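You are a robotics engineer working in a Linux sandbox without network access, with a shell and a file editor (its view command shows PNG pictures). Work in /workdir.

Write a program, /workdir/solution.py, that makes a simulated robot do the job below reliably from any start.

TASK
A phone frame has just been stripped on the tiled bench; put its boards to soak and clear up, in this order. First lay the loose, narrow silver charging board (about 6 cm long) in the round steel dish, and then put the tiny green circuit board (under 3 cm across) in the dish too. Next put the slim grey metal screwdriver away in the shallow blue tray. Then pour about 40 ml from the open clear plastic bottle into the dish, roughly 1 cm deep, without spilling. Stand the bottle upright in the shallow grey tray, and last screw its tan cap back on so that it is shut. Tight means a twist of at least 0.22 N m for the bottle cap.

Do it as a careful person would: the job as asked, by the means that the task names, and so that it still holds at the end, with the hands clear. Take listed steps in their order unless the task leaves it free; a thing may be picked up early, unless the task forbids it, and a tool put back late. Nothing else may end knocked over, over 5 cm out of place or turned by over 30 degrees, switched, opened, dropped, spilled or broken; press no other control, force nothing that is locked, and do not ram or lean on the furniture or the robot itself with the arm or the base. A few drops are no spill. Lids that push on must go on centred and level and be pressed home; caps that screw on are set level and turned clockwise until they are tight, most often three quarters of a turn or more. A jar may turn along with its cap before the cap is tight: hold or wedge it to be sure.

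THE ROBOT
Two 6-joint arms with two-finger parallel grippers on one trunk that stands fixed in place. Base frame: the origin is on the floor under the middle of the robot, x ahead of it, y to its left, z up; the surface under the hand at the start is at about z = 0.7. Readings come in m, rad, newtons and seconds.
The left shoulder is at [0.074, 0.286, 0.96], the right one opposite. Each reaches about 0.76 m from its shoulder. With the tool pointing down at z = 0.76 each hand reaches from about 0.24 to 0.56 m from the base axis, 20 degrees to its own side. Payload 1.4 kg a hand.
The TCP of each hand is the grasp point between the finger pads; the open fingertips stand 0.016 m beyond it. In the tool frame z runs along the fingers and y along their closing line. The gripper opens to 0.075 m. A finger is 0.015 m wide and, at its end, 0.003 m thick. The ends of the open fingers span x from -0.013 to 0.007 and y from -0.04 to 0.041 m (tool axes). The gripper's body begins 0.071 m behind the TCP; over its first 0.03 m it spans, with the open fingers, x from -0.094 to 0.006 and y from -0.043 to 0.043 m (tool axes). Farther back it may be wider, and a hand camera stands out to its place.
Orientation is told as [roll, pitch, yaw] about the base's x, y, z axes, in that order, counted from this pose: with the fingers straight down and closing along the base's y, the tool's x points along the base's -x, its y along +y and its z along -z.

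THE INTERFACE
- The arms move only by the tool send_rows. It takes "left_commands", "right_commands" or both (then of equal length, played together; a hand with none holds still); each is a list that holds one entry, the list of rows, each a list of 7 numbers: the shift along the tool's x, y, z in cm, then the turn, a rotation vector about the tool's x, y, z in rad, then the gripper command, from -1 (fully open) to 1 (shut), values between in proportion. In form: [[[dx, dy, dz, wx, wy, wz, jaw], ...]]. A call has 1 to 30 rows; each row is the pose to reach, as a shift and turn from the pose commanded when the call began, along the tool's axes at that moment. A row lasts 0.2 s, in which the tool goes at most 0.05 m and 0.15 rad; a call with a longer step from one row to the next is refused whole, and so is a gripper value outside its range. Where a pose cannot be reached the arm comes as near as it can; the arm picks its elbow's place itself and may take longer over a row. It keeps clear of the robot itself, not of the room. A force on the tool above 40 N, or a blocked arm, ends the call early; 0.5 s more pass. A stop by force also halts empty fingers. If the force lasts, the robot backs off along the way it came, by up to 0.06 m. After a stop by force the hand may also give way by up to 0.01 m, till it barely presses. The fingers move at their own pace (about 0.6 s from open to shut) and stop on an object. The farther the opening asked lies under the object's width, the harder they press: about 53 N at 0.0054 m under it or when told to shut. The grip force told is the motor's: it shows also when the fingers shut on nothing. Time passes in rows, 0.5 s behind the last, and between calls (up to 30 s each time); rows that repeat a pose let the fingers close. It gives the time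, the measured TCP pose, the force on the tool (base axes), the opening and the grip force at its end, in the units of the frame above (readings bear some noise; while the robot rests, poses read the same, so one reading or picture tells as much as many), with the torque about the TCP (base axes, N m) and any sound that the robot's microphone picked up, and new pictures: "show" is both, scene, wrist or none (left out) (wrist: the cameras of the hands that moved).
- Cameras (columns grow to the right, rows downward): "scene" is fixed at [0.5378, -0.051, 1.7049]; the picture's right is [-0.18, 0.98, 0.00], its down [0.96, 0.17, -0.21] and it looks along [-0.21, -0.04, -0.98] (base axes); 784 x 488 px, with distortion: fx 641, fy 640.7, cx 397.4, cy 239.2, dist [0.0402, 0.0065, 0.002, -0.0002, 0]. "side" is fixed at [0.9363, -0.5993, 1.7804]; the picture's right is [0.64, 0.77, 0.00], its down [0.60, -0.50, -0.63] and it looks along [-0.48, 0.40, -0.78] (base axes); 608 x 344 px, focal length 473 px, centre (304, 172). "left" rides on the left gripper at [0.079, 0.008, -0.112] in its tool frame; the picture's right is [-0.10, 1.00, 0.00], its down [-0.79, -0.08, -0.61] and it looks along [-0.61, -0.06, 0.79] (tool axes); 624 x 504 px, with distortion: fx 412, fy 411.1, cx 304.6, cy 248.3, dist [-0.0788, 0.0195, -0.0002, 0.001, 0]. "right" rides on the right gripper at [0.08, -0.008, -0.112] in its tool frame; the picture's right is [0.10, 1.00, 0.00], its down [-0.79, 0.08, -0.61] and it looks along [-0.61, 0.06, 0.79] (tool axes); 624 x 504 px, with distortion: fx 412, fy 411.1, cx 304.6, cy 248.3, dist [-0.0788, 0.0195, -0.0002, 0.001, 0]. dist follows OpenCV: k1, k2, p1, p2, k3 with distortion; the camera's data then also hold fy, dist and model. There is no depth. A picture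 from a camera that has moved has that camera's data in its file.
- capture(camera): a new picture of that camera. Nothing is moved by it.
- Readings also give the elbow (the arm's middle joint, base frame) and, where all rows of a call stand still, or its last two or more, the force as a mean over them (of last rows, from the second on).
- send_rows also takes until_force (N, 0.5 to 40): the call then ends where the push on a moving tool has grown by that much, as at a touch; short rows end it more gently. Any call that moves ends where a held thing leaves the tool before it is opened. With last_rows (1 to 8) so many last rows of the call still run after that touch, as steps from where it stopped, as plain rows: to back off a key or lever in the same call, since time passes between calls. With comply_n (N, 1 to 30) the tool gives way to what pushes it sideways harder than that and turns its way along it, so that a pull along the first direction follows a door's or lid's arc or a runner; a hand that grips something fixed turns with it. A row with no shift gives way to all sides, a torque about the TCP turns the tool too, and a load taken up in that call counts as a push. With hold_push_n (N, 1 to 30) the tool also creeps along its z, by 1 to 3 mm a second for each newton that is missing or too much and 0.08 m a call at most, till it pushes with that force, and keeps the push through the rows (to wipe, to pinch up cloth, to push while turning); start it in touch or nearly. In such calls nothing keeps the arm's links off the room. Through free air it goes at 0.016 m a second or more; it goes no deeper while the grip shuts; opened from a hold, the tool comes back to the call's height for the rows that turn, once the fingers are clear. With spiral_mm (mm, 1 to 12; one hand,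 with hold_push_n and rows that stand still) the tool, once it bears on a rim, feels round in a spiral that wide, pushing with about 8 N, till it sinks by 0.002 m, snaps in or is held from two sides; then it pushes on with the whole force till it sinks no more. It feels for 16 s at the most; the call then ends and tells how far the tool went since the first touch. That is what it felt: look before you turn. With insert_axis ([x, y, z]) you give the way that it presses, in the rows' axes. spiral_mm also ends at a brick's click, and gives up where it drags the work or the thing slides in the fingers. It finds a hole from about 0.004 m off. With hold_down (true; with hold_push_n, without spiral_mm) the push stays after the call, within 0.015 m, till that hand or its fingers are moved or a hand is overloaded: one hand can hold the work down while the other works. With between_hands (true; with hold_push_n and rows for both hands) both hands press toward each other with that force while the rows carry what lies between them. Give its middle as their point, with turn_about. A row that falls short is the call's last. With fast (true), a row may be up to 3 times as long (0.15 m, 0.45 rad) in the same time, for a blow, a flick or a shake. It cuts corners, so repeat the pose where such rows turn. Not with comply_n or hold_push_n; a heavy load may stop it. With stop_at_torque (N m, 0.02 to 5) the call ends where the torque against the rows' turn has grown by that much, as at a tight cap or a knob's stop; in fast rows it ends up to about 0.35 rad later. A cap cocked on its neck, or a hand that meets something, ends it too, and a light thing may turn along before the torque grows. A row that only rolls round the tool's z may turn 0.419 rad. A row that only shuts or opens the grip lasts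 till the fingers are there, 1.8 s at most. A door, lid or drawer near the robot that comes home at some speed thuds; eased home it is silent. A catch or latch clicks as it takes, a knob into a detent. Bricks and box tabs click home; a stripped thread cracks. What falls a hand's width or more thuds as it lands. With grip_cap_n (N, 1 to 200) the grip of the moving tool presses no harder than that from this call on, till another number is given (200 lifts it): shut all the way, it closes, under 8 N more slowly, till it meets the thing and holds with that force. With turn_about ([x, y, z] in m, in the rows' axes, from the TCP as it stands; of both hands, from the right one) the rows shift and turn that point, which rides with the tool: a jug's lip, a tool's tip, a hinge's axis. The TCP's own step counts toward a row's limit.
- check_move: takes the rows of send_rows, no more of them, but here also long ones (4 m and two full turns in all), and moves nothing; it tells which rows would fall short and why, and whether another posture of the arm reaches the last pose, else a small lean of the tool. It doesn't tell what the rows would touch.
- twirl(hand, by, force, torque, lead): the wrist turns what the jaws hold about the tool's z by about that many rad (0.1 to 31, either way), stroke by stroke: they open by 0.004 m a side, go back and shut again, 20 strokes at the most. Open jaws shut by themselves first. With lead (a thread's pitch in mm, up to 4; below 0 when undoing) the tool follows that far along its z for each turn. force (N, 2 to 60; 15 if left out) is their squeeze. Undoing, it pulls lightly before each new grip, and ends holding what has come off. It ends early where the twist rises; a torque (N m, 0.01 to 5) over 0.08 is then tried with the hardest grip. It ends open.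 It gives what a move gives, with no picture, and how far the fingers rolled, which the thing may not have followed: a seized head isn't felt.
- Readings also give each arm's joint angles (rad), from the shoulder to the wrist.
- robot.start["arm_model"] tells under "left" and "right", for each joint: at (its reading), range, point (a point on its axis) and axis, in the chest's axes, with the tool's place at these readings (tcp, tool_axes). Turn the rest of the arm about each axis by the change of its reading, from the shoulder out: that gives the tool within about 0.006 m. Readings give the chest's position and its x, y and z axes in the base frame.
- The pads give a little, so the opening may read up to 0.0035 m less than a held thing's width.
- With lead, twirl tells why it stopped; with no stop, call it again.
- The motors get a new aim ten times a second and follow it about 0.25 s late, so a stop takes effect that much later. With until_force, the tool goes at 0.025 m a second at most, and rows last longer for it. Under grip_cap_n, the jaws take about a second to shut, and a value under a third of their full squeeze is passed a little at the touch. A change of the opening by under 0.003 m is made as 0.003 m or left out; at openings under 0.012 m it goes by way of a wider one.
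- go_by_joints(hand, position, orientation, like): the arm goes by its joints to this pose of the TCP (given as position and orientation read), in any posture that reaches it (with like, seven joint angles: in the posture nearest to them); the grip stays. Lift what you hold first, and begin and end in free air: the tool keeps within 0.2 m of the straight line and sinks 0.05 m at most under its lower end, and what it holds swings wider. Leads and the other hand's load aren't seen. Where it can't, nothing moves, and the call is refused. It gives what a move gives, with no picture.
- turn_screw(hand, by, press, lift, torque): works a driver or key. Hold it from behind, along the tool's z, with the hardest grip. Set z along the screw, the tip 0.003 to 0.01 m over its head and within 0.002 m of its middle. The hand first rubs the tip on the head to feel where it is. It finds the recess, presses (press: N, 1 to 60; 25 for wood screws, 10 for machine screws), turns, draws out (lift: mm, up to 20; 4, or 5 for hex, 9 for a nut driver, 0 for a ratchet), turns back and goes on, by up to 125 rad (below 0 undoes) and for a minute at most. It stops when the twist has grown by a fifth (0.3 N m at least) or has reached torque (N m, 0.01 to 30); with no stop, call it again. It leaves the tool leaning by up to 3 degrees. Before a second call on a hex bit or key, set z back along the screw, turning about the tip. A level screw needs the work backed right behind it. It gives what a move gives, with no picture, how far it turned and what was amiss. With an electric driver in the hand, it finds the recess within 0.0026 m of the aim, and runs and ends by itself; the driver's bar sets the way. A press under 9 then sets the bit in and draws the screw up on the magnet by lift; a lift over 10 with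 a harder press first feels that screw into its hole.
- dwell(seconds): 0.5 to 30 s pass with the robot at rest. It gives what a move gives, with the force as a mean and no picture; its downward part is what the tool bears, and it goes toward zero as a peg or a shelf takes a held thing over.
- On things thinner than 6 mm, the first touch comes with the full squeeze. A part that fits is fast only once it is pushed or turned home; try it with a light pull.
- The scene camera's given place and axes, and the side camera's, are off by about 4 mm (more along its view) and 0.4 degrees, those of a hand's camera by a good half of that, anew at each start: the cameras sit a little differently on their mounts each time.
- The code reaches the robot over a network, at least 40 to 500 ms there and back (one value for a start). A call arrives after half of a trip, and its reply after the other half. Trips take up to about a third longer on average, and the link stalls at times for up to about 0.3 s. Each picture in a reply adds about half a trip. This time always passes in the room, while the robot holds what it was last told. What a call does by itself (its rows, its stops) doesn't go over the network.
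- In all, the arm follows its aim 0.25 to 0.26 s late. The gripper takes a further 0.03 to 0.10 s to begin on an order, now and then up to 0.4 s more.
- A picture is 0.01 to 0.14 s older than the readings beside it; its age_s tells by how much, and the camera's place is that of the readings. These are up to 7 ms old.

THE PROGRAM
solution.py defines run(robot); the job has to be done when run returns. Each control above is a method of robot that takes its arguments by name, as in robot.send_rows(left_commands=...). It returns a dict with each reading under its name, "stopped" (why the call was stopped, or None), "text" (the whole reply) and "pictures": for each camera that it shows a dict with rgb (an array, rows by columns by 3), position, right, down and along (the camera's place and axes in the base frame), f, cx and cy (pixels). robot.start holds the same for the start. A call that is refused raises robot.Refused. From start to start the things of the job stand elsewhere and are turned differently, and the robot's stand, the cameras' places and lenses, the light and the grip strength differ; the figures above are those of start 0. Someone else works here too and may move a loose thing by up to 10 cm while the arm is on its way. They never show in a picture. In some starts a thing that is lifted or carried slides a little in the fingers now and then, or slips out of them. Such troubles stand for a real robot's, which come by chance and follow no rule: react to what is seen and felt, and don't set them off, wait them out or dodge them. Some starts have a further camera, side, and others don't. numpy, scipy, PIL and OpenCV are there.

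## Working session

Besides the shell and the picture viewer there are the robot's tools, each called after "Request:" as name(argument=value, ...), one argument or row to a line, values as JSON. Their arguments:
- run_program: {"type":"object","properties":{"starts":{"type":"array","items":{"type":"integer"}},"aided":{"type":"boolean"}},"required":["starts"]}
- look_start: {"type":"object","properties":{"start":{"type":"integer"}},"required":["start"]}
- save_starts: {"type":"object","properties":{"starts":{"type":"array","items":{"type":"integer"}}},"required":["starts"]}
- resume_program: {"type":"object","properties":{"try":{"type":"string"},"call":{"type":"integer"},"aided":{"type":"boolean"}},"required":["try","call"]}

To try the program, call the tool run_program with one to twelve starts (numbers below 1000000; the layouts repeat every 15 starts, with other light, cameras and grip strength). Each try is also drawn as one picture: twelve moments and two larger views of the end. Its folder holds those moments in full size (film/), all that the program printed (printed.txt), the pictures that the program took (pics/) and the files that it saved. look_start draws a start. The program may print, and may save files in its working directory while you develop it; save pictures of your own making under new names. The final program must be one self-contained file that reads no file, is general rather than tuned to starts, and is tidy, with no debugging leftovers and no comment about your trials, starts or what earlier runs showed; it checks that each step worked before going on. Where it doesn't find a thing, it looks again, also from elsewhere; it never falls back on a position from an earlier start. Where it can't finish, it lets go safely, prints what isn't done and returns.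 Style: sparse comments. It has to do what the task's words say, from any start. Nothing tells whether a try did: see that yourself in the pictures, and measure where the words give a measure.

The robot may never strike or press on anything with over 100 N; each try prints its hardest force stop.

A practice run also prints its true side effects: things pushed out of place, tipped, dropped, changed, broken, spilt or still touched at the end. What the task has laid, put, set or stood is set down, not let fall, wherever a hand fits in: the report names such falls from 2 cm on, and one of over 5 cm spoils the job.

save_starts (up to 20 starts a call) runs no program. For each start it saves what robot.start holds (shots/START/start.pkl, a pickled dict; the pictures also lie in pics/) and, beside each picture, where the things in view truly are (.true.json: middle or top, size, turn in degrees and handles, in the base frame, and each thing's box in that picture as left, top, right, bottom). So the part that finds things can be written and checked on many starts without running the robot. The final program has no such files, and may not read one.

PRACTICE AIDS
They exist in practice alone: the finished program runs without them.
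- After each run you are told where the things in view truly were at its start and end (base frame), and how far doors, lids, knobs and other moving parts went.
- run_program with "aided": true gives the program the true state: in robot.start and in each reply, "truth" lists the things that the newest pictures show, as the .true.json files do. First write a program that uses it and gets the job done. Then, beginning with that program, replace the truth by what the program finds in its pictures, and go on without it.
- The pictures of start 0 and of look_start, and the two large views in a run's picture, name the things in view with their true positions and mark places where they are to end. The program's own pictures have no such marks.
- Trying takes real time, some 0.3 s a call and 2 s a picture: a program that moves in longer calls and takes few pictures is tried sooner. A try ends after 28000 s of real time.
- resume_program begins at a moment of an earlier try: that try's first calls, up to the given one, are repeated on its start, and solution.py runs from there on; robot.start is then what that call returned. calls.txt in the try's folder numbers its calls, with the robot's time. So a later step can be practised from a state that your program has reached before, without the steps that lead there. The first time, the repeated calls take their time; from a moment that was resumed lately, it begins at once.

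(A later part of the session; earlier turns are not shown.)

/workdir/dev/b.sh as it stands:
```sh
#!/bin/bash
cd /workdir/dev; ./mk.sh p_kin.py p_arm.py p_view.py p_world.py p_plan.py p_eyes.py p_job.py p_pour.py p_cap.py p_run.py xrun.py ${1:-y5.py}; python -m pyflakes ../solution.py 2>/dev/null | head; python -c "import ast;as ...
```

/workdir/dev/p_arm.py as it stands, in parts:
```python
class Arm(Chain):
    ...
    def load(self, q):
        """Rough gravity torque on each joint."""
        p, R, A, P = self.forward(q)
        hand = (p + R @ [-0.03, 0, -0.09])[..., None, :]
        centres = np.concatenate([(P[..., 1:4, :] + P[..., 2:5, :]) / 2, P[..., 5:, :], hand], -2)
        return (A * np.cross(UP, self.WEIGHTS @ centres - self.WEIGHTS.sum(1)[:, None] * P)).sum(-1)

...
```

```bash
cd /workdir/dev; sed -n 1,32p p_view.py; cat xrun.py; cat y5.py | head -120; cat t32.py; cat nt.sh; python t32.py 055_start245 60 72 circuit
```

```text
def rounded(length, width, radius):
    arcs = np.linspace(0, np.pi / 2, 9) + np.arange(4)[:, None] * np.pi / 2
    corners = np.array([[1, 1], [-1, 1], [-1, -1], [1, -1]]) * [length / 2 - radius, width / 2 - radius]
    return (corners[:, None] + radius * heading(arcs)[..., :2]).reshape(-1, 2)


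def disc(radius):
    return rounded(2 * radius, 2 * radius, radius)


def along(line, count):
    """Evenly spaced points of a polyline, and its directions there."""
    way = np.r_[0, np.cumsum(norm(np.diff(line, axis=0), axis=1) + 1e-9)]
    at = (np.arange(count) + 0.5) / count * way[-1]
    before, points, after = (np.column_stack([np.interp(at + d, way, c) for c in line.T]) for d in (-3e-4, 0, 3e-4))
    return points, (after - before) / norm(after - before, axis=1)[:, None]


class Shape:
    """An outline, the height at which it shows, and the turn after which it looks the same."""

    def __init__(self, outline, height, period, taper=None, tall=0.0, wall=0.0):
        self.outline, self.height, self.period = np.array(outline, float), height, rad(period)
        self.taper, self.wall, self.top = taper, wall, max(height, tall)
        self.levels = np.array([0.1, 0.4, 0.7]) * tall if tall else [height]
        self.radius = norm(self.outline, axis=1).max()
        self.step = 0.003 if self.radius > 0.06 else 0.002 if tall else 0.0015
        self.half = int((self.radius + 0.016) / self.step)
        closed = np.c_[self.outline, np.zeros(len(self.outline))][np.r_[:len(self.outline), 0]]
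        self.points, self.tangents = along(closed, int(np.clip(self.radius * 1600, 48, 100)))


import pickle, time, traceback
deg = np.degrees
np.set_printoptions(precision=4, suppress=True, linewidth=160)
NAMES = {'bottle': 'alcohol bottle', 'blue tray': 'blue board tray', 'grey tray': 'grey scrap tray', 'cap': 'bottle cap', 'charger': 'charging board', 'chip': 'small circuit board', 'screwdriver': 'grey precision screwdriver', 'dish': 'steel alcohol dish', 'phone': 'stripped phone frame', 'can': 'empty red can'}
class Logged:
    def __init__(s, robot):
        s._r = robot; s.start = robot.start; s.Refused = robot.Refused; s.n = 0; s.truth = {}; s.t = 0; s.log = []; s.views = []; s.note(robot.start)
    def note(s, o):
        s.t = o.get('t', s.t)
        for t in o.get('truth', []) or []: s.truth[t['name']] = dict(t, at=s.n)
    def __getattr__(s, name):
        def f(**k):
            o = getattr(s._r, name)(**k); s.n += 1; s.note(o); s.log.append((name, k, {a: b for a, b in o.items() if a != 'pictures'}))
            extra = [l for l in o['text'].split('\n') if not l.startswith(('t:', 'left_', 'right_', 'chest', 'left joints', 'right joints', 'taken', 'stops so far'))]
            if o.get('stopped') or extra: say(s, name, o.get('stopped'), extra)
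            if name == 'capture': s.last = o['pictures'][k['camera']]
            return o
        return f
    def true(s, n):
        t = s.truth.get(NAMES[n])
        return None if t is None else np.array([*t['centre'][:2], rad(t['yaw'] + 90 * (n == 'charger'))])
NOTES = open('notes.txt', 'w')
def say(r, *a): print('[%d %.0fs]' % (r.n, r.t), *a, file=NOTES, flush=True)
def miss(r, th):
    t = r.true(th.name)
    if t is None: return '%s %s' % (th.pose[:2].round(3), deg(th.pose[2]).round())
    per = th.shape.period
    return 'err %s %s' % (((th.pose[:2] - t[:2]) * 1e3).round(1), deg((th.pose[2] - t[2] + per / 2) % per - per / 2).round() if per else '')
def spy(J, r):
    def keep(view, tag):
        r.views.append(dict(n=r.n, tag=tag, label=r.__dict__.get('label'), time=r.t, view=view, png=cv2.imencode('.png', r.last['rgb'][..., ::-1])[1], pic={k: v for k, v in r.last.items() if k != 'rgb'}, truth={k: dict(v) for k, v in r.truth.items()}, things={k: (t.pose.copy(), t.floor) for k, t in J.things.items()}))
    def wrapm(name, after):
        if not hasattr(J, name): return
        f = getattr(J, name)
        def g(*a, **k):
            o = f(*a, **k); after(o, *a, **k); return o
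        setattr(J, name, g)
    wrapm('shoot', lambda v, arm: keep(v, arm.hand))
    wrapm('overhead', lambda v: keep(v, 'scene'))
    def surveyed(o):
        bad = [n + ' ' + (miss(r, J.things[n]) if n in J.things else 'MISSING') for n in SHAPES if n not in J.finished and (n not in J.things or r.true(n) is not None and norm(J.things[n].pose[:2] - r.true(n)[:2]) > .012)]
        if bad and r.n > 5: say(r, 'survey', bad)
    wrapm('survey', surveyed)
    wrapm('calibrate', lambda o: say(r, 'calib', *[deg(a.offset).round(1) for a in J.arms], 'eye', *[((a.eye - a.told_eye) * 1e3).round(1) for a in J.arms], 'noise', np.sort([norm(d['view'].noise[:3]) * 1e3 for d in r.views[1:]])[-3:].round(1), len(r.views) - 1, miss(r, J.things['dish'])))
    wrapm('look', lambda th, arm, name, *a, **k: say(r, 'look', arm.hand, name, miss(r, th)))
    wrapm('look_at_bottle', lambda f, views, span: say(r, 'bottle', miss(r, J.things['bottle']), 'dz %.1f' % ((f[2] - J.things['bottle'].floor) * 1e3)))
    wrapm('drag', lambda o, *a: say(r, 'dragged', a))
    wrapm('pick', lambda arm, *a: arm and say(r, 'picked', arm.hold.name, 'w', arm.width, 'lean', deg(np.arcsin(-arm.pose()[1][2, 0])).round()))
    def lies(o, name, home):
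        c = J.interior(home) - J.before; c = cv2.GaussianBlur(norm(c - np.median(c, (0, 1)), axis=2), (0, 0), 1.5)
        say(r, 'lies', name, o, 'mm2', (c > .12).sum(), 'seen', name in J.things, r.truth and tt(r, name))
    wrapm('lies_in', lies)
    _p = print
    globals()['print'] = lambda *a, **k: _p(*a, **k) if k else (_p(*a), say(r, '>>>', *a))
    return wrapm, keep
real_run = run
def save(r):
    out = []
    for d in r.views:
        v = d.pop('view'); v.place(); d.update(t=v.t, R=v.R, free=cv2.imencode('.png', v.free)[1], tcp=getattr(v, 'tcp', None), axes=getattr(v, 'axes', None), width=getattr(v, 'width', None)); out.append(d)
    pickle.dump(out, open('views.pkl', 'wb')); pickle.dump(r.log, open('calls.pkl', 'wb')); pickle.dump(r.start, open('start.pkl', 'wb'))
def run(robot):
    r = Logged(robot)
    try: main(r)
    except Exception: traceback.print_exc(file=__import__('sys').stdout)
    finally: save(r)
def tt(r, *names): return [(n, r.truth[NAMES[n]]['centre'], r.truth[NAMES[n]].get('tilt'), r.truth[NAMES[n]]['yaw']) for n in names if NAMES[n] in r.truth and r.truth[NAMES[n]]['at'] == r.n]
def main(r):
    global Capper
    J = Capper(r); wrapm, keep = spy(J, r)
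    def rel():
        c, b = r.truth[NAMES['cap']], r.truth[NAMES['bottle']]
        return 'cap-bottle', ((np.array(c['centre']) - b['centre']) * 1e3).round().tolist(), 'yaw b %s c-b %s' % (b['yaw'], (c['yaw'] - b['yaw']) % 360), 'tilts', c['tilt'], b['tilt']
    def shot(arm, label):
        r.label = label; v = J.shoot(arm); r.label = None; return v
    global depth_in
    _d = depth_in
    def depth_in(*a):
        o = _d(*a); say(r, 'depth %.1f' % (o * 1e3), 'tilt %.1f' % deg(J.tilt), 'ml %.0f' % (o * ML_PER_M)); return o
    _t = J.twist
    def twist(arm, centre, first, last, *a, **k):
        try: _t(arm, centre, first, last, *a, **k)
        finally:
            if k:
                txt = 'twist %.0f..%.0f at %.0f m %.2f z %.1f' % (deg(first), deg(last), deg(wrap(bearing(-arm.pose()[1][:, 0]) - bearing(centre - arm.base))), arm.value('moment')[2], (arm.pose()[0][2] - .016 - r.mouth[2]) * 1e3)
                if r.truth: J.overhead(); shot(arm, 'twist')
                say(r, txt, *(rel() if r.truth else ()))
    J.twist = twist
    wrapm('tighten', lambda o: r.truth and (J.overhead(), say(r, 'tight', o, *rel())))
    wrapm('seat_cap', lambda o, arm: setattr(r, 'mouth', o) or r.truth and (shot(arm, 'seated'), say(r, 'seated', *rel(), (arm.hold.foot * 1e3).round(1))))
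    wrapm('look_across', lambda o, v: say(r, 'across', miss(r, J.things['bottle'])))
    wrapm('stand', lambda o: say(r, 'stood', tt(r, 'bottle', 'grey tray')))
    def held(v, arm):
        t = arm.hold and r.truth.get(NAMES[arm.hold.name])
        if t and t['at'] == r.n:
            p, R = arm.pose(); c = p + R @ (arm.hold.foot + arm.hold.axes[:, 2] * SHAPES[arm.hold.name].top / 2); say(r, 'held', arm.hold.name, ((t['centre'] - c) * 1e3).round(), 'tilt', t['tilt'], 'vs %.0f' % deg(np.arccos((R @ arm.hold.axes)[2, 2].clip(-1, 1))))
    wrapm('shoot', held)
    Capper = lambda robot: J
    real_run(r)
from lib import *
import glob
d=glob.glob('/workdir/runs/%s*'%sys.argv[1])[0]; C=pickle.load(open(d+'/calls.pkl','rb')); key=sys.argv[4] if sys.argv[4:] else 'bottle'
for i,(n,k,o) in list(enumerate(C,1))[int(sys.argv[2])-1:int(sys.argv[3])]:
    if n=='send_rows':
        h='left' if 'left_commands' in k else 'right'
        print(i,h[0],len(k[h+'_commands'][0]),o[h+'_position'],'yaw %.0f'%deg(o[h+'_orientation'][2]),'F',o[h+'_contact_force'],'M',o[h+'_moment'][2],'w',o[h+'_grip_width'],o[h+'_grasp_force'],np.round(o[h+'_joint angles'],2)[[0,1,3,4,5,6]] if os.environ.get('Q') else '',(o['stopped'] or '')[-90:-40])
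    else: print(i,n,[(t['name'][-6:],t['centre'],t['yaw']) for t in o.get('truth',[]) if key in t['name']])
#!/bin/bash
for d in /workdir/runs/$1*; do echo == $(basename $d); cut -c1-${W:-170} $d/notes.txt | grep -v "MISSING'\]" | grep -v "depth 0.0" | sed 's/; the commanded pose.*//; s/send_rows stopped in//' | awk '{k=$0; sub(/^\[[^]]*\]/,"",k); if (k ~ /HELPED|survey/ && seen[k]++) next; print}' | grep -Ev "${X:-zzzz}"; done
60 capture [(' board', [0.259, 0.103, 0.701], 40.0)]
61 r 5 [0.268, 0.1109, 0.7236] yaw 33 F [1.2, 2.4, 0.4] M -0.07 w 0.043 0.0  
62 r 2 [0.2683, 0.1059, 0.7246] yaw 33 F [-1.2, -3.1, -0.5] M -0.04 w 0.043 0.1  
63 r 2 [0.2722, 0.1107, 0.7259] yaw 33 F [-4.4, -6.7, 1.1] M 0.06 w 0.043 0.1  
64 r 2 [0.27, 0.1122, 0.7264] yaw 33 F [3.2, 5.3, -1.9] M 0.03 w 0.043 0.0  
65 r 6 [0.2678, 0.1114, 0.7197] yaw 33 F [-0.3, -0.7, 3.2] M -0.02 w 0.043 0.0  
66 r 5 [0.2699, 0.1103, 0.7189] yaw 33 F [0.2, 0.8, 5.2] M 0.0 w 0.043 0.1  
67 r 5 [0.2702, 0.1118, 0.7189] yaw 33 F [-3.4, -5.3, 5.8] M 0.01 w 0.0218 22.6  
68 r 8 [0.2693, 0.1111, 0.7212] yaw 33 F [0.8, 0.5, 0.7] M 0.0 w 0.018 0.1  at 40 N (the readings are from after the stop); th
69 r 3 [0.2694, 0.1111, 0.7212] yaw 33 F [-2.6, -3.3, 0.1] M 0.02 w 0.03 0.1  
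70 r 7 [0.2703, 0.11, 0.7648] yaw 33 F [2.0, 3.6, -2.3] M 0.03 w 0.03 0.1  
71 r 24 [0.2218, -0.424, 0.9697] yaw 0 F [3.2, -1.0, 1.4] M -0.05 w 0.03 0.0  
72 capture [(' board', [0.257, 0.105, 0.701], 40.0)]
```

```bash
cd /workdir/dev; python - <<'E'
import pickle,glob
d=glob.glob('/workdir/runs/055_start245')[0]
C=pickle.load(open(d+'/calls.pkl','rb'))
for i in (67,68):
    print(C[i-1][2]['text'][:1500]); print()
E
ls /workdir/runs/055_start245; cat /workdir/runs/055_start245/printed.txt; cd /workdir/runs; grep -l "at 40 N" */notes.txt; grep -h "at 40 N" */notes.txt | cut -c1-200
```

```text
t: 208.6
left_position: [0.2117, 0.4427, 0.97]
left_orientation: [0.051, -0.03, 0.04]
left_contact_force: [1.4, 0.4, 1.0]
left_mean force: [1.32, 0.56, 0.18]
left_moment: [0.03, -0.03, -0.03]
left_grip_width: 0.027
left_grasp_force: 0.1
left_joint angles: [-0.618, -0.159, 0.0, 2.007, 1.241, 1.597, -0.578]
left_elbow: [0.0419, 0.2872, 1.2209]
right_position: [0.2702, 0.1118, 0.7189]
right_orientation: [0.0, 0.023, 0.576]
right_contact_force: [-3.4, -5.3, 5.8]
right_mean force: [-3.06, -4.95, 5.67]
right_moment: [0.09, -0.01, 0.01]
right_grip_width: 0.0218
right_grasp_force: 22.6
right_joint angles: [1.051, 1.234, 0.0, 0.937, 0.99, 1.56, 0.475]
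right_elbow: [0.1941, -0.0658, 1.0469]
right joints allow a turn about the tool's z of: [1.571, -2.618]
chest position: [0.0001, -0.0001, 0.96]
chest axes: [[1.0, 0.0, 0.0], [0.0, 1.0, 0.0], [0.0, 0.0, 1.0]]

t: 209.7
left_position: [0.2119, 0.4426, 0.9699]
left_orientation: [0.051, -0.03, 0.039]
left_contact_force: [-0.2, -0.2, 1.4]
left_moment: [-0.02, 0.0, -0.03]
left_grip_width: 0.027
left_grasp_force: 0.0
left_joint angles: [-0.618, -0.159, 0.0, 2.007, 1.241, 1.597, -0.578]
left_elbow: [0.042, 0.2879, 1.2211]
right_position: [0.2693, 0.1111, 0.7212]
right_orientation: [0.004, 0.028, 0.576]
right_contact_force: [0.8, 0.5, 0.7]
right_moment: [-0.02, 0.05, 0.0]
right_grip_width: 0.018
right_grasp_force: 0.1
right_joint angles: [1.051, 1.232, 0.0, 0.934, 1.0, 1.555, 0.475]
right_elbow: [0.194, -0.067, 1.048]
right joints allow a turn about the tool's z of: [1.571, -2.618]
chest position: [0.0001, -0.0001, 0.96]
chest axes: [[1.0, 0.0, 0.0], [0.0, 1.0, 0.0], [0.0, 0.0, 1.0]]
stops so far: 1, the hardest at 40 N
stopped in row 2 (right hand): the force on the tool passed its limit at 40 N (the readings are from after the stop); the commanded pose is now the measured one

calls.pkl
calls.txt
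film
film.png
notes.txt
pics
printed.txt
solution.py
start.pkl
views.pkl
Trying again: the right arm was stopped: stopped in row 2 (right hand): the force on the tool passed its limit at 40 N (the readings are from after the stop); the commanded pose is now the measured one.
Trying again: the chip is not between the fingers.
025_start2/notes.txt
029_start2/notes.txt
038_start217/notes.txt
039_start217/notes.txt
039_start218/notes.txt
041_start219/notes.txt
055_start245/notes.txt
[139 293s] send_rows stopped in row 1 (left hand): the force on the tool passed its limit at 40 N (the readings are from after the stop); the commanded pose is now the measured one ['stopped in row 1 
[204 409s] send_rows stopped in row 4 (left hand): the force on the tool passed its limit at 40 N (the readings are from after the stop); the commanded pose is now the measured one ['stopped in row 4 
[233 463s] send_rows stopped in row 1 (left hand): the force on the tool passed its limit at 40 N (the readings are from after the stop); the commanded pose is now the measured one ['stopped in row 1 
[235 466s] send_rows stopped in row 6 (left hand): the force on the tool passed its limit at 40 N (the readings are from after the stop); the commanded pose is now the measured one ['stopped in row 6 
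[243 549s] send_rows stopped in row 2 (left hand): the force on the tool passed its limit at 40 N (the readings are from after the stop); the commanded pose is now the measured one ['stopped in row 2 
[86 222s] send_rows stopped in row 1 (left hand): the force on the tool passed its limit at 40 N (the readings are from after the stop); the commanded pose is now the measured one ['stopped in row 1 (
[127 281s] send_rows stopped in row 1 (left hand): the force on the tool passed its limit at 40 N (the readings are from after the stop); the commanded pose is now the measured one ['stopped in row 1 
[140 298s] send_rows stopped in row 1 (left hand): the force on the tool passed its limit at 40 N (the readings are from after the stop); the commanded pose is now the measured one ['stopped in row 1 
[309 558s] send_rows stopped in row 1 (left hand): the force on the tool passed its limit at 40 N (the readings are from after the stop); the commanded pose is now the measured one ['stopped in row 1 
[332 592s] send_rows stopped in row 1 (left hand): the force on the tool passed its limit at 40 N (the readings are from after the stop); the commanded pose is now the measured one ['stopped in row 1 
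[360 632s] send_rows stopped in row 1 (left hand): the force on the tool passed its limit at 40 N (the readings are from after the stop); the commanded pose is now the measured one ['stopped in row 1 
[416 714s] send_rows stopped in row 1 (left hand): the force on the tool passed its limit at 40 N (the readings are from after the stop); the commanded pose is now the measured one ['stopped in row 1 
[444 759s] send_rows stopped in row 1 (left hand): the force on the tool passed its limit at 40 N (the readings are from after the stop); the commanded pose is now the measured one ['stopped in row 1 
[468 794s] send_rows stopped in row 1 (left hand): the force on the tool passed its limit at 40 N (the readings are from after the stop); the commanded pose is now the measured one ['stopped in row 1 
[182 369s] send_rows stopped in row 1 (left hand): the force on the tool passed its limit at 40 N (the readings are from after the stop); the commanded pose is now the measured one ['stopped in row 1 
[253 424s] send_rows stopped in row 2 (left hand): the force on the tool passed its limit at 40 N (the readings are from after the stop); the commanded pose is now the measured one ['stopped in row 2 
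[68 210s] send_rows stopped in row 2 (right hand): the force on the tool passed its limit at 40 N (the readings are from after the stop); the commanded pose is now the measured one ['stopped in row 2 
[68 210s] >>> Trying again: the right arm was stopped: stopped in row 2 (right hand): the force on the tool passed its limit at 40 N (the readings are from after the stop); the commanded pose is now t
```

```bash
cd /workdir/dev; ./b.sh
```

```text
(no output)
```

Request:
run_program(
  starts=[259,247,249,252,253,254],
  aided=true,
)

```text
start 259: the program ran to its end; ended at 625 s after 258 calls; force stops 0; side effects: none; picture: runs/056_start259/film.png
truly, at the start (base frame, m): charging board middle [0.351, 0.145, 0.702], turned 121.0 degrees; dish top [0.449, 0.091, 0.704], turned 64.0 degrees; small circuit board middle [0.324, 0.197, 0.701], turned 99.0 degrees; steel alcohol dish middle [0.449, 0.091, 0.716], turned 64.0 degrees; grey precision screwdriver middle [0.38, 0.282, 0.704], turned 151.0 degrees; board tray top [0.52, 0.29, 0.702], turned -90.0 degrees; alcohol bottle middle [0.587, -0.184, 0.778], turned 6.0 degrees; scrap tray top [0.382, -0.128, 0.702], turned 18.0 degrees; bottle cap middle [0.34, 0.09, 0.711], turned -90.0 degrees; grey scrap tray middle [0.382, -0.128, 0.712], turned 18.0 degrees; blue board tray middle [0.52, 0.29, 0.712], turned -90.0 degrees; foil tape strip middle [0.584, 0.088, 0.702], turned -90.0 degrees; foil tape tail middle [0.604, 0.088, 0.702], turned to -0.2 degrees (shut 0.0, open 100.0); stripped phone frame middle [0.6, 0.05, 0.703], turned -90.0 degrees; foil tape tail middle [0.62, 0.088, 0.702], turned to 0.2 degrees (shut 0.0, open 100.0)
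truly, at the end (base frame, m): charging board middle [0.449, 0.093, 0.706], turned 141.0 degrees; dish top [0.449, 0.091, 0.704], turned 64.0 degrees; small circuit board middle [0.448, 0.094, 0.708], turned 78.0 degrees; steel alcohol dish middle [0.449, 0.091, 0.716], turned 64.0 degrees; grey precision screwdriver middle [0.518, 0.294, 0.706], turned 110.0 degrees; board tray top [0.52, 0.29, 0.702], turned -90.0 degrees; alcohol bottle middle [0.374, -0.114, 0.78], turned 62.0 degrees; scrap tray top [0.382, -0.128, 0.702], turned 17.0 degrees; bottle cap middle [0.374, -0.114, 0.85], turned -12.0 degrees; sponge middle [0.43, -0.658, 0.716]; empty red can middle [0.566, 0.504, 0.768], turned -132.0 degrees; blue phone cover middle [0.325, -0.745, 0.711], turned 0.0 degrees; blue donor phone middle [0.325, -0.745, 0.706], turned 0.0 degrees; blue board tray middle [0.52, 0.29, 0.712], turned -90.0 degrees; grey scrap tray middle [0.382, -0.128, 0.712], turned 17.0 degrees; donor phone screen middle [0.325, -0.745, 0.701], slid to 0.0001 (shut 0.0, open 0.001)
truly, parts that move: foil tape tail turns from 0 (shut) to 100 (open) degrees: -0.2 at the start, -0.2 to -0.2 on the way, -0.2 at the end; foil tape tail turns from 0 (shut) to 100 (open) degrees: 0.2 at the start, 0.2 to 0.2 on the way, 0.2 at the end; far board catch slides from 0 (shut) to 1 (open) mm: -0 at the start, -0 to -0 on the way, -0 at the end; curved tweezers arm turns from 0 (shut) to 4 (open) degrees: -0 at the start, -0 to -0 on the way, -0 at the end; near board catch slides from 0 (shut) to 1 (open) mm: -0 at the start, -0 to -0 on the way, -0 at the end; foil tape tail turns from 0 (shut) to 100 (open) degrees: -0.2 at the start, -0.2 to -0.2 on the way, -0.2 at the end; donor phone screen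 slides from 0 (shut) to 1 (open) mm: 0.1 at the start, 0.1 to 0.1 on the way, 0.1 at the end

start 247: the program ran to its end; ended at 416 s after 153 calls; force stops 0; side effects: board tray was pushed out of place; alcohol bottle is still touched; picture: runs/056_start247/film.png
truly, at the start (base frame, m): charging board middle [0.254, 0.147, 0.702], turned 23.0 degrees; dish top [0.436, -0.008, 0.704], turned 161.0 degrees; small circuit board middle [0.376, 0.206, 0.701], turned -143.0 degrees; steel alcohol dish middle [0.436, -0.008, 0.716], turned 161.0 degrees; grey precision screwdriver middle [0.227, 0.285, 0.704], turned -103.0 degrees; board tray top [0.47, 0.24, 0.702], turned -90.0 degrees; alcohol bottle middle [0.534, -0.159, 0.778], turned -119.0 degrees; scrap tray top [0.256, -0.158, 0.702], turned 76.0 degrees; bottle cap middle [0.29, 0.04, 0.711], turned -90.0 degrees; grey scrap tray middle [0.256, -0.158, 0.712], turned 76.0 degrees; blue board tray middle [0.47, 0.24, 0.712], turned -90.0 degrees; foil tape strip middle [0.534, 0.038, 0.702], turned -90.0 degrees; foil tape tail middle [0.554, 0.038, 0.702], turned to -0.2 degrees (shut 0.0, open 100.0); stripped phone frame middle [0.55, 0.0, 0.703], turned -90.0 degrees; foil tape tail middle [0.57, 0.038, 0.702], turned to 0.2 degrees (shut 0.0, open 100.0); empty red can middle [0.516, 0.454, 0.768], turned -132.0 degrees
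truly, at the end (base frame, m): charging board middle [0.438, -0.005, 0.706], turned -40.0 degrees; dish top [0.436, -0.008, 0.704], turned 161.0 degrees; small circuit board middle [0.434, -0.005, 0.708], turned -130.0 degrees; steel alcohol dish middle [0.436, -0.008, 0.716], turned 161.0 degrees; grey precision screwdriver middle [0.448, 0.331, 0.706], turned -113.0 degrees; board tray top [0.455, 0.333, 0.702], turned -93.0 degrees; alcohol bottle middle [0.428, 0.429, 0.963], turned -90.0 degrees; scrap tray top [0.256, -0.158, 0.702], turned 76.0 degrees; empty red can middle [0.516, 0.454, 0.768], turned -132.0 degrees; blue board tray middle [0.455, 0.333, 0.712], turned -93.0 degrees; white backlight panel middle [0.617, 0.326, 0.713], turned -128.0 degrees; white tablet back cover middle [0.631, 0.372, 0.707], turned -89.0 degrees; half-peeled display middle [0.642, 0.354, 0.712], turned -122.0 degrees; small ivory phone shell middle [0.629, 0.301, 0.709], turned -95.0 degrees; grey scrap tray middle [0.256, -0.158, 0.712], turned 76.0 degrees; black phone back cover middle [0.659, 0.267, 0.702], turned -52.0 degrees
truly, parts that move: foil tape tail turns from 0 (shut) to 100 (open) degrees: -0.2 at the start, -0.2 to -0.2 on the way, -0.2 at the end; foil tape tail turns from 0 (shut) to 100 (open) degrees: 0.2 at the start, 0.2 to 0.2 on the way, 0.2 at the end; far board catch slides from 0 (shut) to 1 (open) mm: -0 at the start, -0 to -0 on the way, -0 at the end; near board catch slides from 0 (shut) to 1 (open) mm: -0 at the start, -0 to -0 on the way, -0 at the end; curved tweezers arm turns from 0 (shut) to 4 (open) degrees: -0 at the start, -0 to -0 on the way, -0 at the end; straight tweezers arm turns from 0 (shut) to 4 (open) degrees: -0 at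 the start, -0 to -0 on the way, -0 at the end; foil tape tail turns from 0 (shut) to 100 (open) degrees: -0.2 at the start, -0.2 to -0.2 on the way, -0.2 at the end
Trying again: the chip is not between the fingers.
Trying again: there is no clear way for the right arm.
Trying again: the dish is not where it was seen.
Trying again: the dish is out of the bottle's reach.
Trying again: the dish is out of the bottle's reach.
Trying again: the dish is out of the bottle's reach.
Trying again: the dish is out of the bottle's reach.
Trying again: the dish is out of the bottle's reach.
Trying again: the dish is out of the bottle's reach.
Trying again: the dish is out of the bottle's reach.
Trying again: the dish is out of the bottle's reach.
Trying again: the dish is out of the bottle's reach.
Trying again: the dish is out of the bottle's reach.
Trying again: the dish is out of the bottle's reach.
Trying again: the dish is out of the bottle's reach.
Stopping: it would not work after several tries. Not done: pouring 40 ml into the dish; standing the bottle in the grey tray; screwing the cap on; tightening the cap.

start 249: the program ran to its end; ended at 674 s after 266 calls; force stops 0; side effects: none; picture: runs/056_start249/film.png
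truly, at the start (base frame, m): charging board middle [0.343, 0.098, 0.702], turned -170.0 degrees; dish top [0.452, -0.013, 0.704], turned -92.0 degrees; small circuit board middle [0.331, 0.276, 0.701], turned -65.0 degrees; steel alcohol dish middle [0.452, -0.013, 0.716], turned -92.0 degrees; grey precision screwdriver middle [0.409, 0.135, 0.704], turned 124.0 degrees; board tray top [0.52, 0.19, 0.702], turned -90.0 degrees; alcohol bottle middle [0.537, -0.345, 0.778], turned -128.0 degrees; scrap tray top [0.379, -0.233, 0.702], turned -109.0 degrees; bottle cap middle [0.34, -0.01, 0.711], turned -90.0 degrees; grey scrap tray middle [0.379, -0.233, 0.712], turned -109.0 degrees; blue board tray middle [0.52, 0.19, 0.712], turned -90.0 degrees; foil tape strip middle [0.584, -0.012, 0.702], turned -90.0 degrees; foil tape tail middle [0.604, -0.012, 0.702], turned to -0.2 degrees (shut 0.0, open 100.0); stripped phone frame middle [0.6, -0.05, 0.703], turned -90.0 degrees; foil tape tail middle [0.62, -0.012, 0.702], turned to 0.2 degrees (shut 0.0, open 100.0); empty red can middle [0.566, 0.404, 0.768], turned -132.0 degrees
truly, at the end (base frame, m): charging board middle [0.451, -0.018, 0.706], turned 139.0 degrees; dish top [0.452, -0.013, 0.704], turned -92.0 degrees; small circuit board middle [0.448, -0.014, 0.707], turned -64.0 degrees; steel alcohol dish middle [0.452, -0.013, 0.716], turned -92.0 degrees; grey precision screwdriver middle [0.519, 0.191, 0.706], turned 110.0 degrees; board tray top [0.52, 0.19, 0.702], turned -90.0 degrees; alcohol bottle middle [0.369, -0.23, 0.78], turned -95.0 degrees; scrap tray top [0.38, -0.233, 0.702], turned -109.0 degrees; bottle cap middle [0.369, -0.23, 0.85], turned 31.0 degrees; grey scrap tray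 middle [0.38, -0.233, 0.712], turned -109.0 degrees; empty red can middle [0.566, 0.404, 0.768], turned -132.0 degrees
truly, parts that move: foil tape tail turns from 0 (shut) to 100 (open) degrees: -0.2 at the start, -0.2 to -0.2 on the way, -0.2 at the end; foil tape tail turns from 0 (shut) to 100 (open) degrees: 0.2 at the start, 0.2 to 0.2 on the way, 0.2 at the end; near board catch slides from 0 (shut) to 1 (open) mm: -0 at the start, -0 to -0 on the way, -0 at the end; far board catch slides from 0 (shut) to 1 (open) mm: -0 at the start, -0 to -0 on the way, -0 at the end; foil tape tail turns from 0 (shut) to 100 (open) degrees: -0.2 at the start, -0.2 to -0.2 on the way, -0.2 at the end
Trying again: the cap does not go over the neck.

start 252: the program ran to its end; ended at 692 s after 268 calls; force stops 0; side effects: none; picture: runs/056_start252/film.png
truly, at the start (base frame, m): charging board middle [0.257, 0.194, 0.702], turned -132.0 degrees; dish top [0.395, 0.003, 0.704], turned 136.0 degrees; small circuit board middle [0.213, 0.139, 0.701], turned -82.0 degrees; steel alcohol dish middle [0.395, 0.003, 0.716], turned 136.0 degrees; grey precision screwdriver middle [0.339, 0.331, 0.704], turned -127.0 degrees; board tray top [0.47, 0.19, 0.702], turned -90.0 degrees; alcohol bottle middle [0.495, -0.281, 0.778], turned -156.0 degrees; scrap tray top [0.305, -0.16, 0.702], turned -10.0 degrees; bottle cap middle [0.29, -0.01, 0.711], turned -90.0 degrees; blue board tray middle [0.47, 0.19, 0.712], turned -90.0 degrees; grey scrap tray middle [0.305, -0.16, 0.712], turned -10.0 degrees; foil tape strip middle [0.534, -0.012, 0.702], turned -90.0 degrees; foil tape tail middle [0.554, -0.012, 0.702], turned to -0.2 degrees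 (shut 0.0, open 100.0); foil tape tail middle [0.57, -0.012, 0.702], turned to 0.2 degrees (shut 0.0, open 100.0); stripped phone frame middle [0.55, -0.05, 0.703], turned -90.0 degrees; empty red can middle [0.516, 0.404, 0.768], turned -132.0 degrees
truly, at the end (base frame, m): charging board middle [0.393, 0.002, 0.706], turned -131.0 degrees; dish top [0.394, 0.002, 0.704], turned 136.0 degrees; small circuit board middle [0.395, 0.002, 0.708], turned -102.0 degrees; steel alcohol dish middle [0.394, 0.002, 0.716], turned 136.0 degrees; grey precision screwdriver middle [0.467, 0.187, 0.706], turned -120.0 degrees; board tray top [0.47, 0.19, 0.702], turned -90.0 degrees; alcohol bottle middle [0.288, -0.15, 0.78], turned -93.0 degrees; scrap tray top [0.305, -0.16, 0.702], turned -10.0 degrees; bottle cap middle [0.288, -0.15, 0.85], turned 106.0 degrees; empty red can middle [0.516, 0.404, 0.768], turned -132.0 degrees; grey scrap tray middle [0.305, -0.16, 0.712], turned -10.0 degrees; narrow charger lead tip middle [0.543, -0.493, 0.703], turned 179.0 degrees; blue board tray middle [0.47, 0.19, 0.712], turned -90.0 degrees; sponge middle [0.38, -0.758, 0.716]
truly, parts that move: foil tape tail turns from 0 (shut) to 100 (open) degrees: -0.2 at the start, -0.2 to -0.2 on the way, -0.2 at the end; foil tape tail turns from 0 (shut) to 100 (open) degrees: 0.2 at the start, 0.2 to 0.2 on the way, 0.2 at the end; foil tape tail turns from 0 (shut) to 100 (open) degrees: -0.2 at the start, -0.2 to -0.2 on the way, -0.2 at the end; near board catch slides from 0 (shut) to 1 (open) mm: -0 at the start, -0 to -0 on the way, -0 at the end; far board catch slides from 0 (shut) to 1 (open) mm: -0 at the start, -0 to -0 on the way, -0 at the end

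start 253: the program ran to its end; ended at 690 s after 260 calls; force stops 0; side effects: none; picture: runs/056_start253/film.png
truly, at the start (base frame, m): charging board middle [0.422, 0.05, 0.702], turned -97.0 degrees; dish top [0.504, -0.06, 0.704], turned -126.0 degrees; small circuit board middle [0.346, 0.096, 0.701], turned -121.0 degrees; steel alcohol dish middle [0.504, -0.06, 0.716], turned -126.0 degrees; grey precision screwdriver middle [0.403, 0.3, 0.704], turned -116.0 degrees; board tray top [0.57, 0.14, 0.702], turned -90.0 degrees; alcohol bottle middle [0.633, -0.307, 0.778], turned 133.0 degrees; scrap tray top [0.432, -0.292, 0.702], turned 148.0 degrees; bottle cap middle [0.39, -0.06, 0.711], turned -90.0 degrees; grey scrap tray middle [0.432, -0.292, 0.712], turned 148.0 degrees; blue board tray middle [0.57, 0.14, 0.712], turned -90.0 degrees; foil tape strip middle [0.634, -0.062, 0.702], turned -90.0 degrees; stripped phone frame middle [0.65, -0.1, 0.703], turned -90.0 degrees; empty red can middle [0.616, 0.354, 0.768], turned -132.0 degrees; foil tape tail middle [0.654, -0.062, 0.702], turned to -0.2 degrees (shut 0.0, open 100.0)
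truly, at the end (base frame, m): charging board middle [0.5, -0.061, 0.706], turned -120.0 degrees; dish top [0.504, -0.059, 0.704], turned -126.0 degrees; small circuit board middle [0.504, -0.057, 0.708], turned -50.0 degrees; steel alcohol dish middle [0.504, -0.059, 0.716], turned -126.0 degrees; grey precision screwdriver middle [0.568, 0.139, 0.706], turned -90.0 degrees; board tray top [0.57, 0.14, 0.702], turned -90.0 degrees; alcohol bottle middle [0.419, -0.299, 0.78], turned -179.0 degrees; scrap tray top [0.432, -0.292, 0.702], turned 148.0 degrees; bottle cap middle [0.419, -0.299, 0.85], turned 18.0 degrees; grey scrap tray middle [0.432, -0.292, 0.712], turned 148.0 degrees
truly, parts that move: foil tape tail turns from 0 (shut) to 100 (open) degrees: -0.2 at the start, -0.2 to -0.2 on the way, -0.2 at the end; foil tape tail turns from 0 (shut) to 100 (open) degrees: -0.2 at the start, -0.2 to -0.2 on the way, -0.2 at the end; foil tape tail turns from 0 (shut) to 100 (open) degrees: 0.2 at the start, 0.2 to 0.2 on the way, 0.2 at the end; near board catch slides from 0 (shut) to 1 (open) mm: -0 at the start, -0 to -0 on the way, -0 at the end; far board catch slides from 0 (shut) to 1 (open) mm: -0 at the start, -0 to -0 on the way, -0 at the end

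start 254: the program ran to its end; ended at 938 s after 331 calls; force stops 0; side effects: none; picture: runs/056_start254/film.png
truly, at the start (base frame, m): charging board middle [0.371, 0.168, 0.702], turned -150.0 degrees; dish top [0.475, 0.025, 0.704], turned 95.0 degrees; small circuit board middle [0.458, 0.103, 0.701], turned 138.0 degrees; steel alcohol dish middle [0.475, 0.025, 0.716], turned 95.0 degrees; grey precision screwdriver middle [0.296, 0.19, 0.704], turned 115.0 degrees; board tray top [0.52, 0.24, 0.702], turned -90.0 degrees; alcohol bottle middle [0.69, -0.175, 0.778], turned 75.0 degrees; scrap tray top [0.329, -0.25, 0.702], turned 92.0 degrees; bottle cap middle [0.34, 0.04, 0.711], turned -90.0 degrees; blue board tray middle [0.52, 0.24, 0.712], turned -90.0 degrees; grey scrap tray middle [0.329, -0.25, 0.712], turned 92.0 degrees; foil tape strip middle [0.584, 0.038, 0.702], turned -90.0 degrees; empty red can middle [0.566, 0.454, 0.768], turned -132.0 degrees; foil tape tail middle [0.604, 0.038, 0.702], turned to -0.2 degrees (shut 0.0, open 100.0); foil tape tail middle [0.62, 0.038, 0.702], turned to 0.2 degrees (shut 0.0, open 100.0); stripped phone frame middle [0.6, 0.0, 0.703], turned -90.0 degrees
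truly, at the end (base frame, m): charging board middle [0.475, 0.024, 0.706], turned 150.0 degrees; dish top [0.475, 0.025, 0.704], turned 95.0 degrees; small circuit board middle [0.478, 0.028, 0.708], turned 46.0 degrees; steel alcohol dish middle [0.475, 0.025, 0.716], turned 95.0 degrees; grey precision screwdriver middle [0.517, 0.244, 0.706], turned 110.0 degrees; board tray top [0.52, 0.24, 0.702], turned -90.0 degrees; alcohol bottle middle [0.298, -0.234, 0.78], turned 133.0 degrees; scrap tray top [0.325, -0.253, 0.702], turned 90.0 degrees; bottle cap middle [0.298, -0.234, 0.85], turned 27.0 degrees; grey scrap tray middle [0.325, -0.253, 0.712], turned 90.0 degrees; empty red can middle [0.566, 0.454, 0.768], turned -132.0 degrees; sponge middle [0.43, -0.708, 0.716]; blue board tray middle [0.52, 0.24, 0.712], turned -90.0 degrees
truly, parts that move: foil tape tail turns from 0 (shut) to 100 (open) degrees: -0.2 at the start, -0.2 to -0.2 on the way, -0.2 at the end; foil tape tail turns from 0 (shut) to 100 (open) degrees: 0.2 at the start, 0.2 to 0.2 on the way, 0.2 at the end; near board catch slides from 0 (shut) to 1 (open) mm: -0 at the start, -0 to -0 on the way, -0 at the end; far board catch slides from 0 (shut) to 1 (open) mm: -0 at the start, -0 to -0 on the way, -0 at the end; foil tape tail turns from 0 (shut) to 100 (open) degrees: -0.2 at the start, -0.2 to -0.2 on the way, -0.2 at the end; straight tweezers arm turns from 0 (shut) to 4 (open) degrees: -0 at the start, -0 to -0 on the way, -0 at the end
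Trying again: the chip is not between the fingers.
Trying again: the left arm was stopped: stopped in row 8 (left hand): the held thing left the tool; the commanded pose is now the measured one.
Trying again: the chip is not between the fingers.
Trying again: the chip is not between the fingers.
```

```bash
cd /workdir/dev; W=200 ./nt.sh 056_start247; python t32.py 056_start247 125 153 dish
```

```text
== 056_start247
[40 112s] calib [ 0.5 -0.8  0.4 -0.5  1.7 -1.8] [ 0.1 -0.1 -0.9 -1.   0.9 -1.2] eye [-0.1 -1.7  0. ] [-3.   2.  -0.1] noise [0.8 1.  5.7] 17 err [-2.5  0.8] 
[44 131s] look left charger err [-2.8 -0.5] -1.0
[49 142s] picked charger w 0.0151 lean 0.0
[51 146s] held charger [ 0. -2.  1.] tilt 0 vs 0
[51 146s] look left dish err [-1.2  1.8] 
[59 161s] lies charger True mm2 1283 seen False [('charger', [0.438, -0.005, 0.706], 0, -40.0)]
[62 184s] look left chip err [-2.5  1.8] 0.0
[67 192s] >>> Trying again: the chip is not between the fingers.
[73 213s] look left chip err [-3.4  2.1] 1.0
[79 224s] picked chip w 0.0218 lean -0.0
[81 228s] held chip [ 3. -0.  0.] tilt 0 vs 0
[81 228s] look left dish err [-1.5  1.4] 
[88 241s] lies chip True mm2 783 seen False [('chip', [0.434, -0.005, 0.708], 0, -130.0)]
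[91 263s] look left screwdriver err [-3.6  3.1] 1.0
[99 277s] picked screwdriver w 0.0073 lean -12.0
[101 282s] held screwdriver [ 3. -3.  1.] tilt 14 vs 1
[101 282s] look left blue tray err [-4.   2.8] 0.0
[109 294s] lies screwdriver True mm2 2193 seen True [('screwdriver', [0.467, 0.237, 0.706], 18, -110.0)]
[113 314s] bottle err [-4.4  2.8]  dz 2.8
[116 318s] bottle err [-5.4  2.9]  dz 1.1
[125 332s] >>> Trying again: there is no clear way for the right arm.
[128 344s] >>> Trying again: the dish is not where it was seen.
[135 368s] look right dish err [-2.4  1. ] 
[138 379s] check_move None ['left hand would fall short: row 2, 3, 4, 5, 6 (row 2: the arm would meet the other arm; short by 0.006 m and 0.07 rad; no clear posture reaches the last pose from here)']
[138 379s] >>> Trying again: the dish is out of the bottle's reach.
[139 381s] >>> Trying again: the dish is out of the bottle's reach.
[140 382s] >>> Trying again: the dish is out of the bottle's reach.
[141 383s] >>> Trying again: the dish is out of the bottle's reach.
[142 385s] >>> Trying again: the dish is out of the bottle's reach.
[143 386s] >>> Trying again: the dish is out of the bottle's reach.
[144 388s] >>> Trying again: the dish is out of the bottle's reach.
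[145 389s] >>> Trying again: the dish is out of the bottle's reach.
[146 390s] >>> Trying again: the dish is out of the bottle's reach.
[147 392s] >>> Trying again: the dish is out of the bottle's reach.
[148 393s] >>> Trying again: the dish is out of the bottle's reach.
[149 395s] >>> Trying again: the dish is out of the bottle's reach.
[150 396s] >>> Stopping: it would not work after several tries. Not done: pouring 40 ml into the dish; standing the bottle in the grey tray; screwing the cap on; tightening the cap.
125 l 8 [0.4923, -0.1357, 0.8045] yaw -27 F [4.1, -3.6, -3.7] M -0.02 w 0.0692 50.3  
126 r 3 [0.2235, -0.4267, 0.9724] yaw -2 F [-0.2, -0.4, -0.3] M -0.02 w 0.075 0.1  
127 r 23 [0.2659, -0.031, 0.841] yaw -54 F [-0.2, 0.0, 1.8] M 0.08 w 0.075 0.1  Traceback (most recent call last):
  File "/workdir/dev/t32.py", line 8, in <module>
    else: print(i,n,[(t['name'][-6:],t['centre'],t['yaw']) for t in o.get('truth',[]) if key in t['name']])
                                     ~^^^^^^^^^^
KeyError: 'centre'
```

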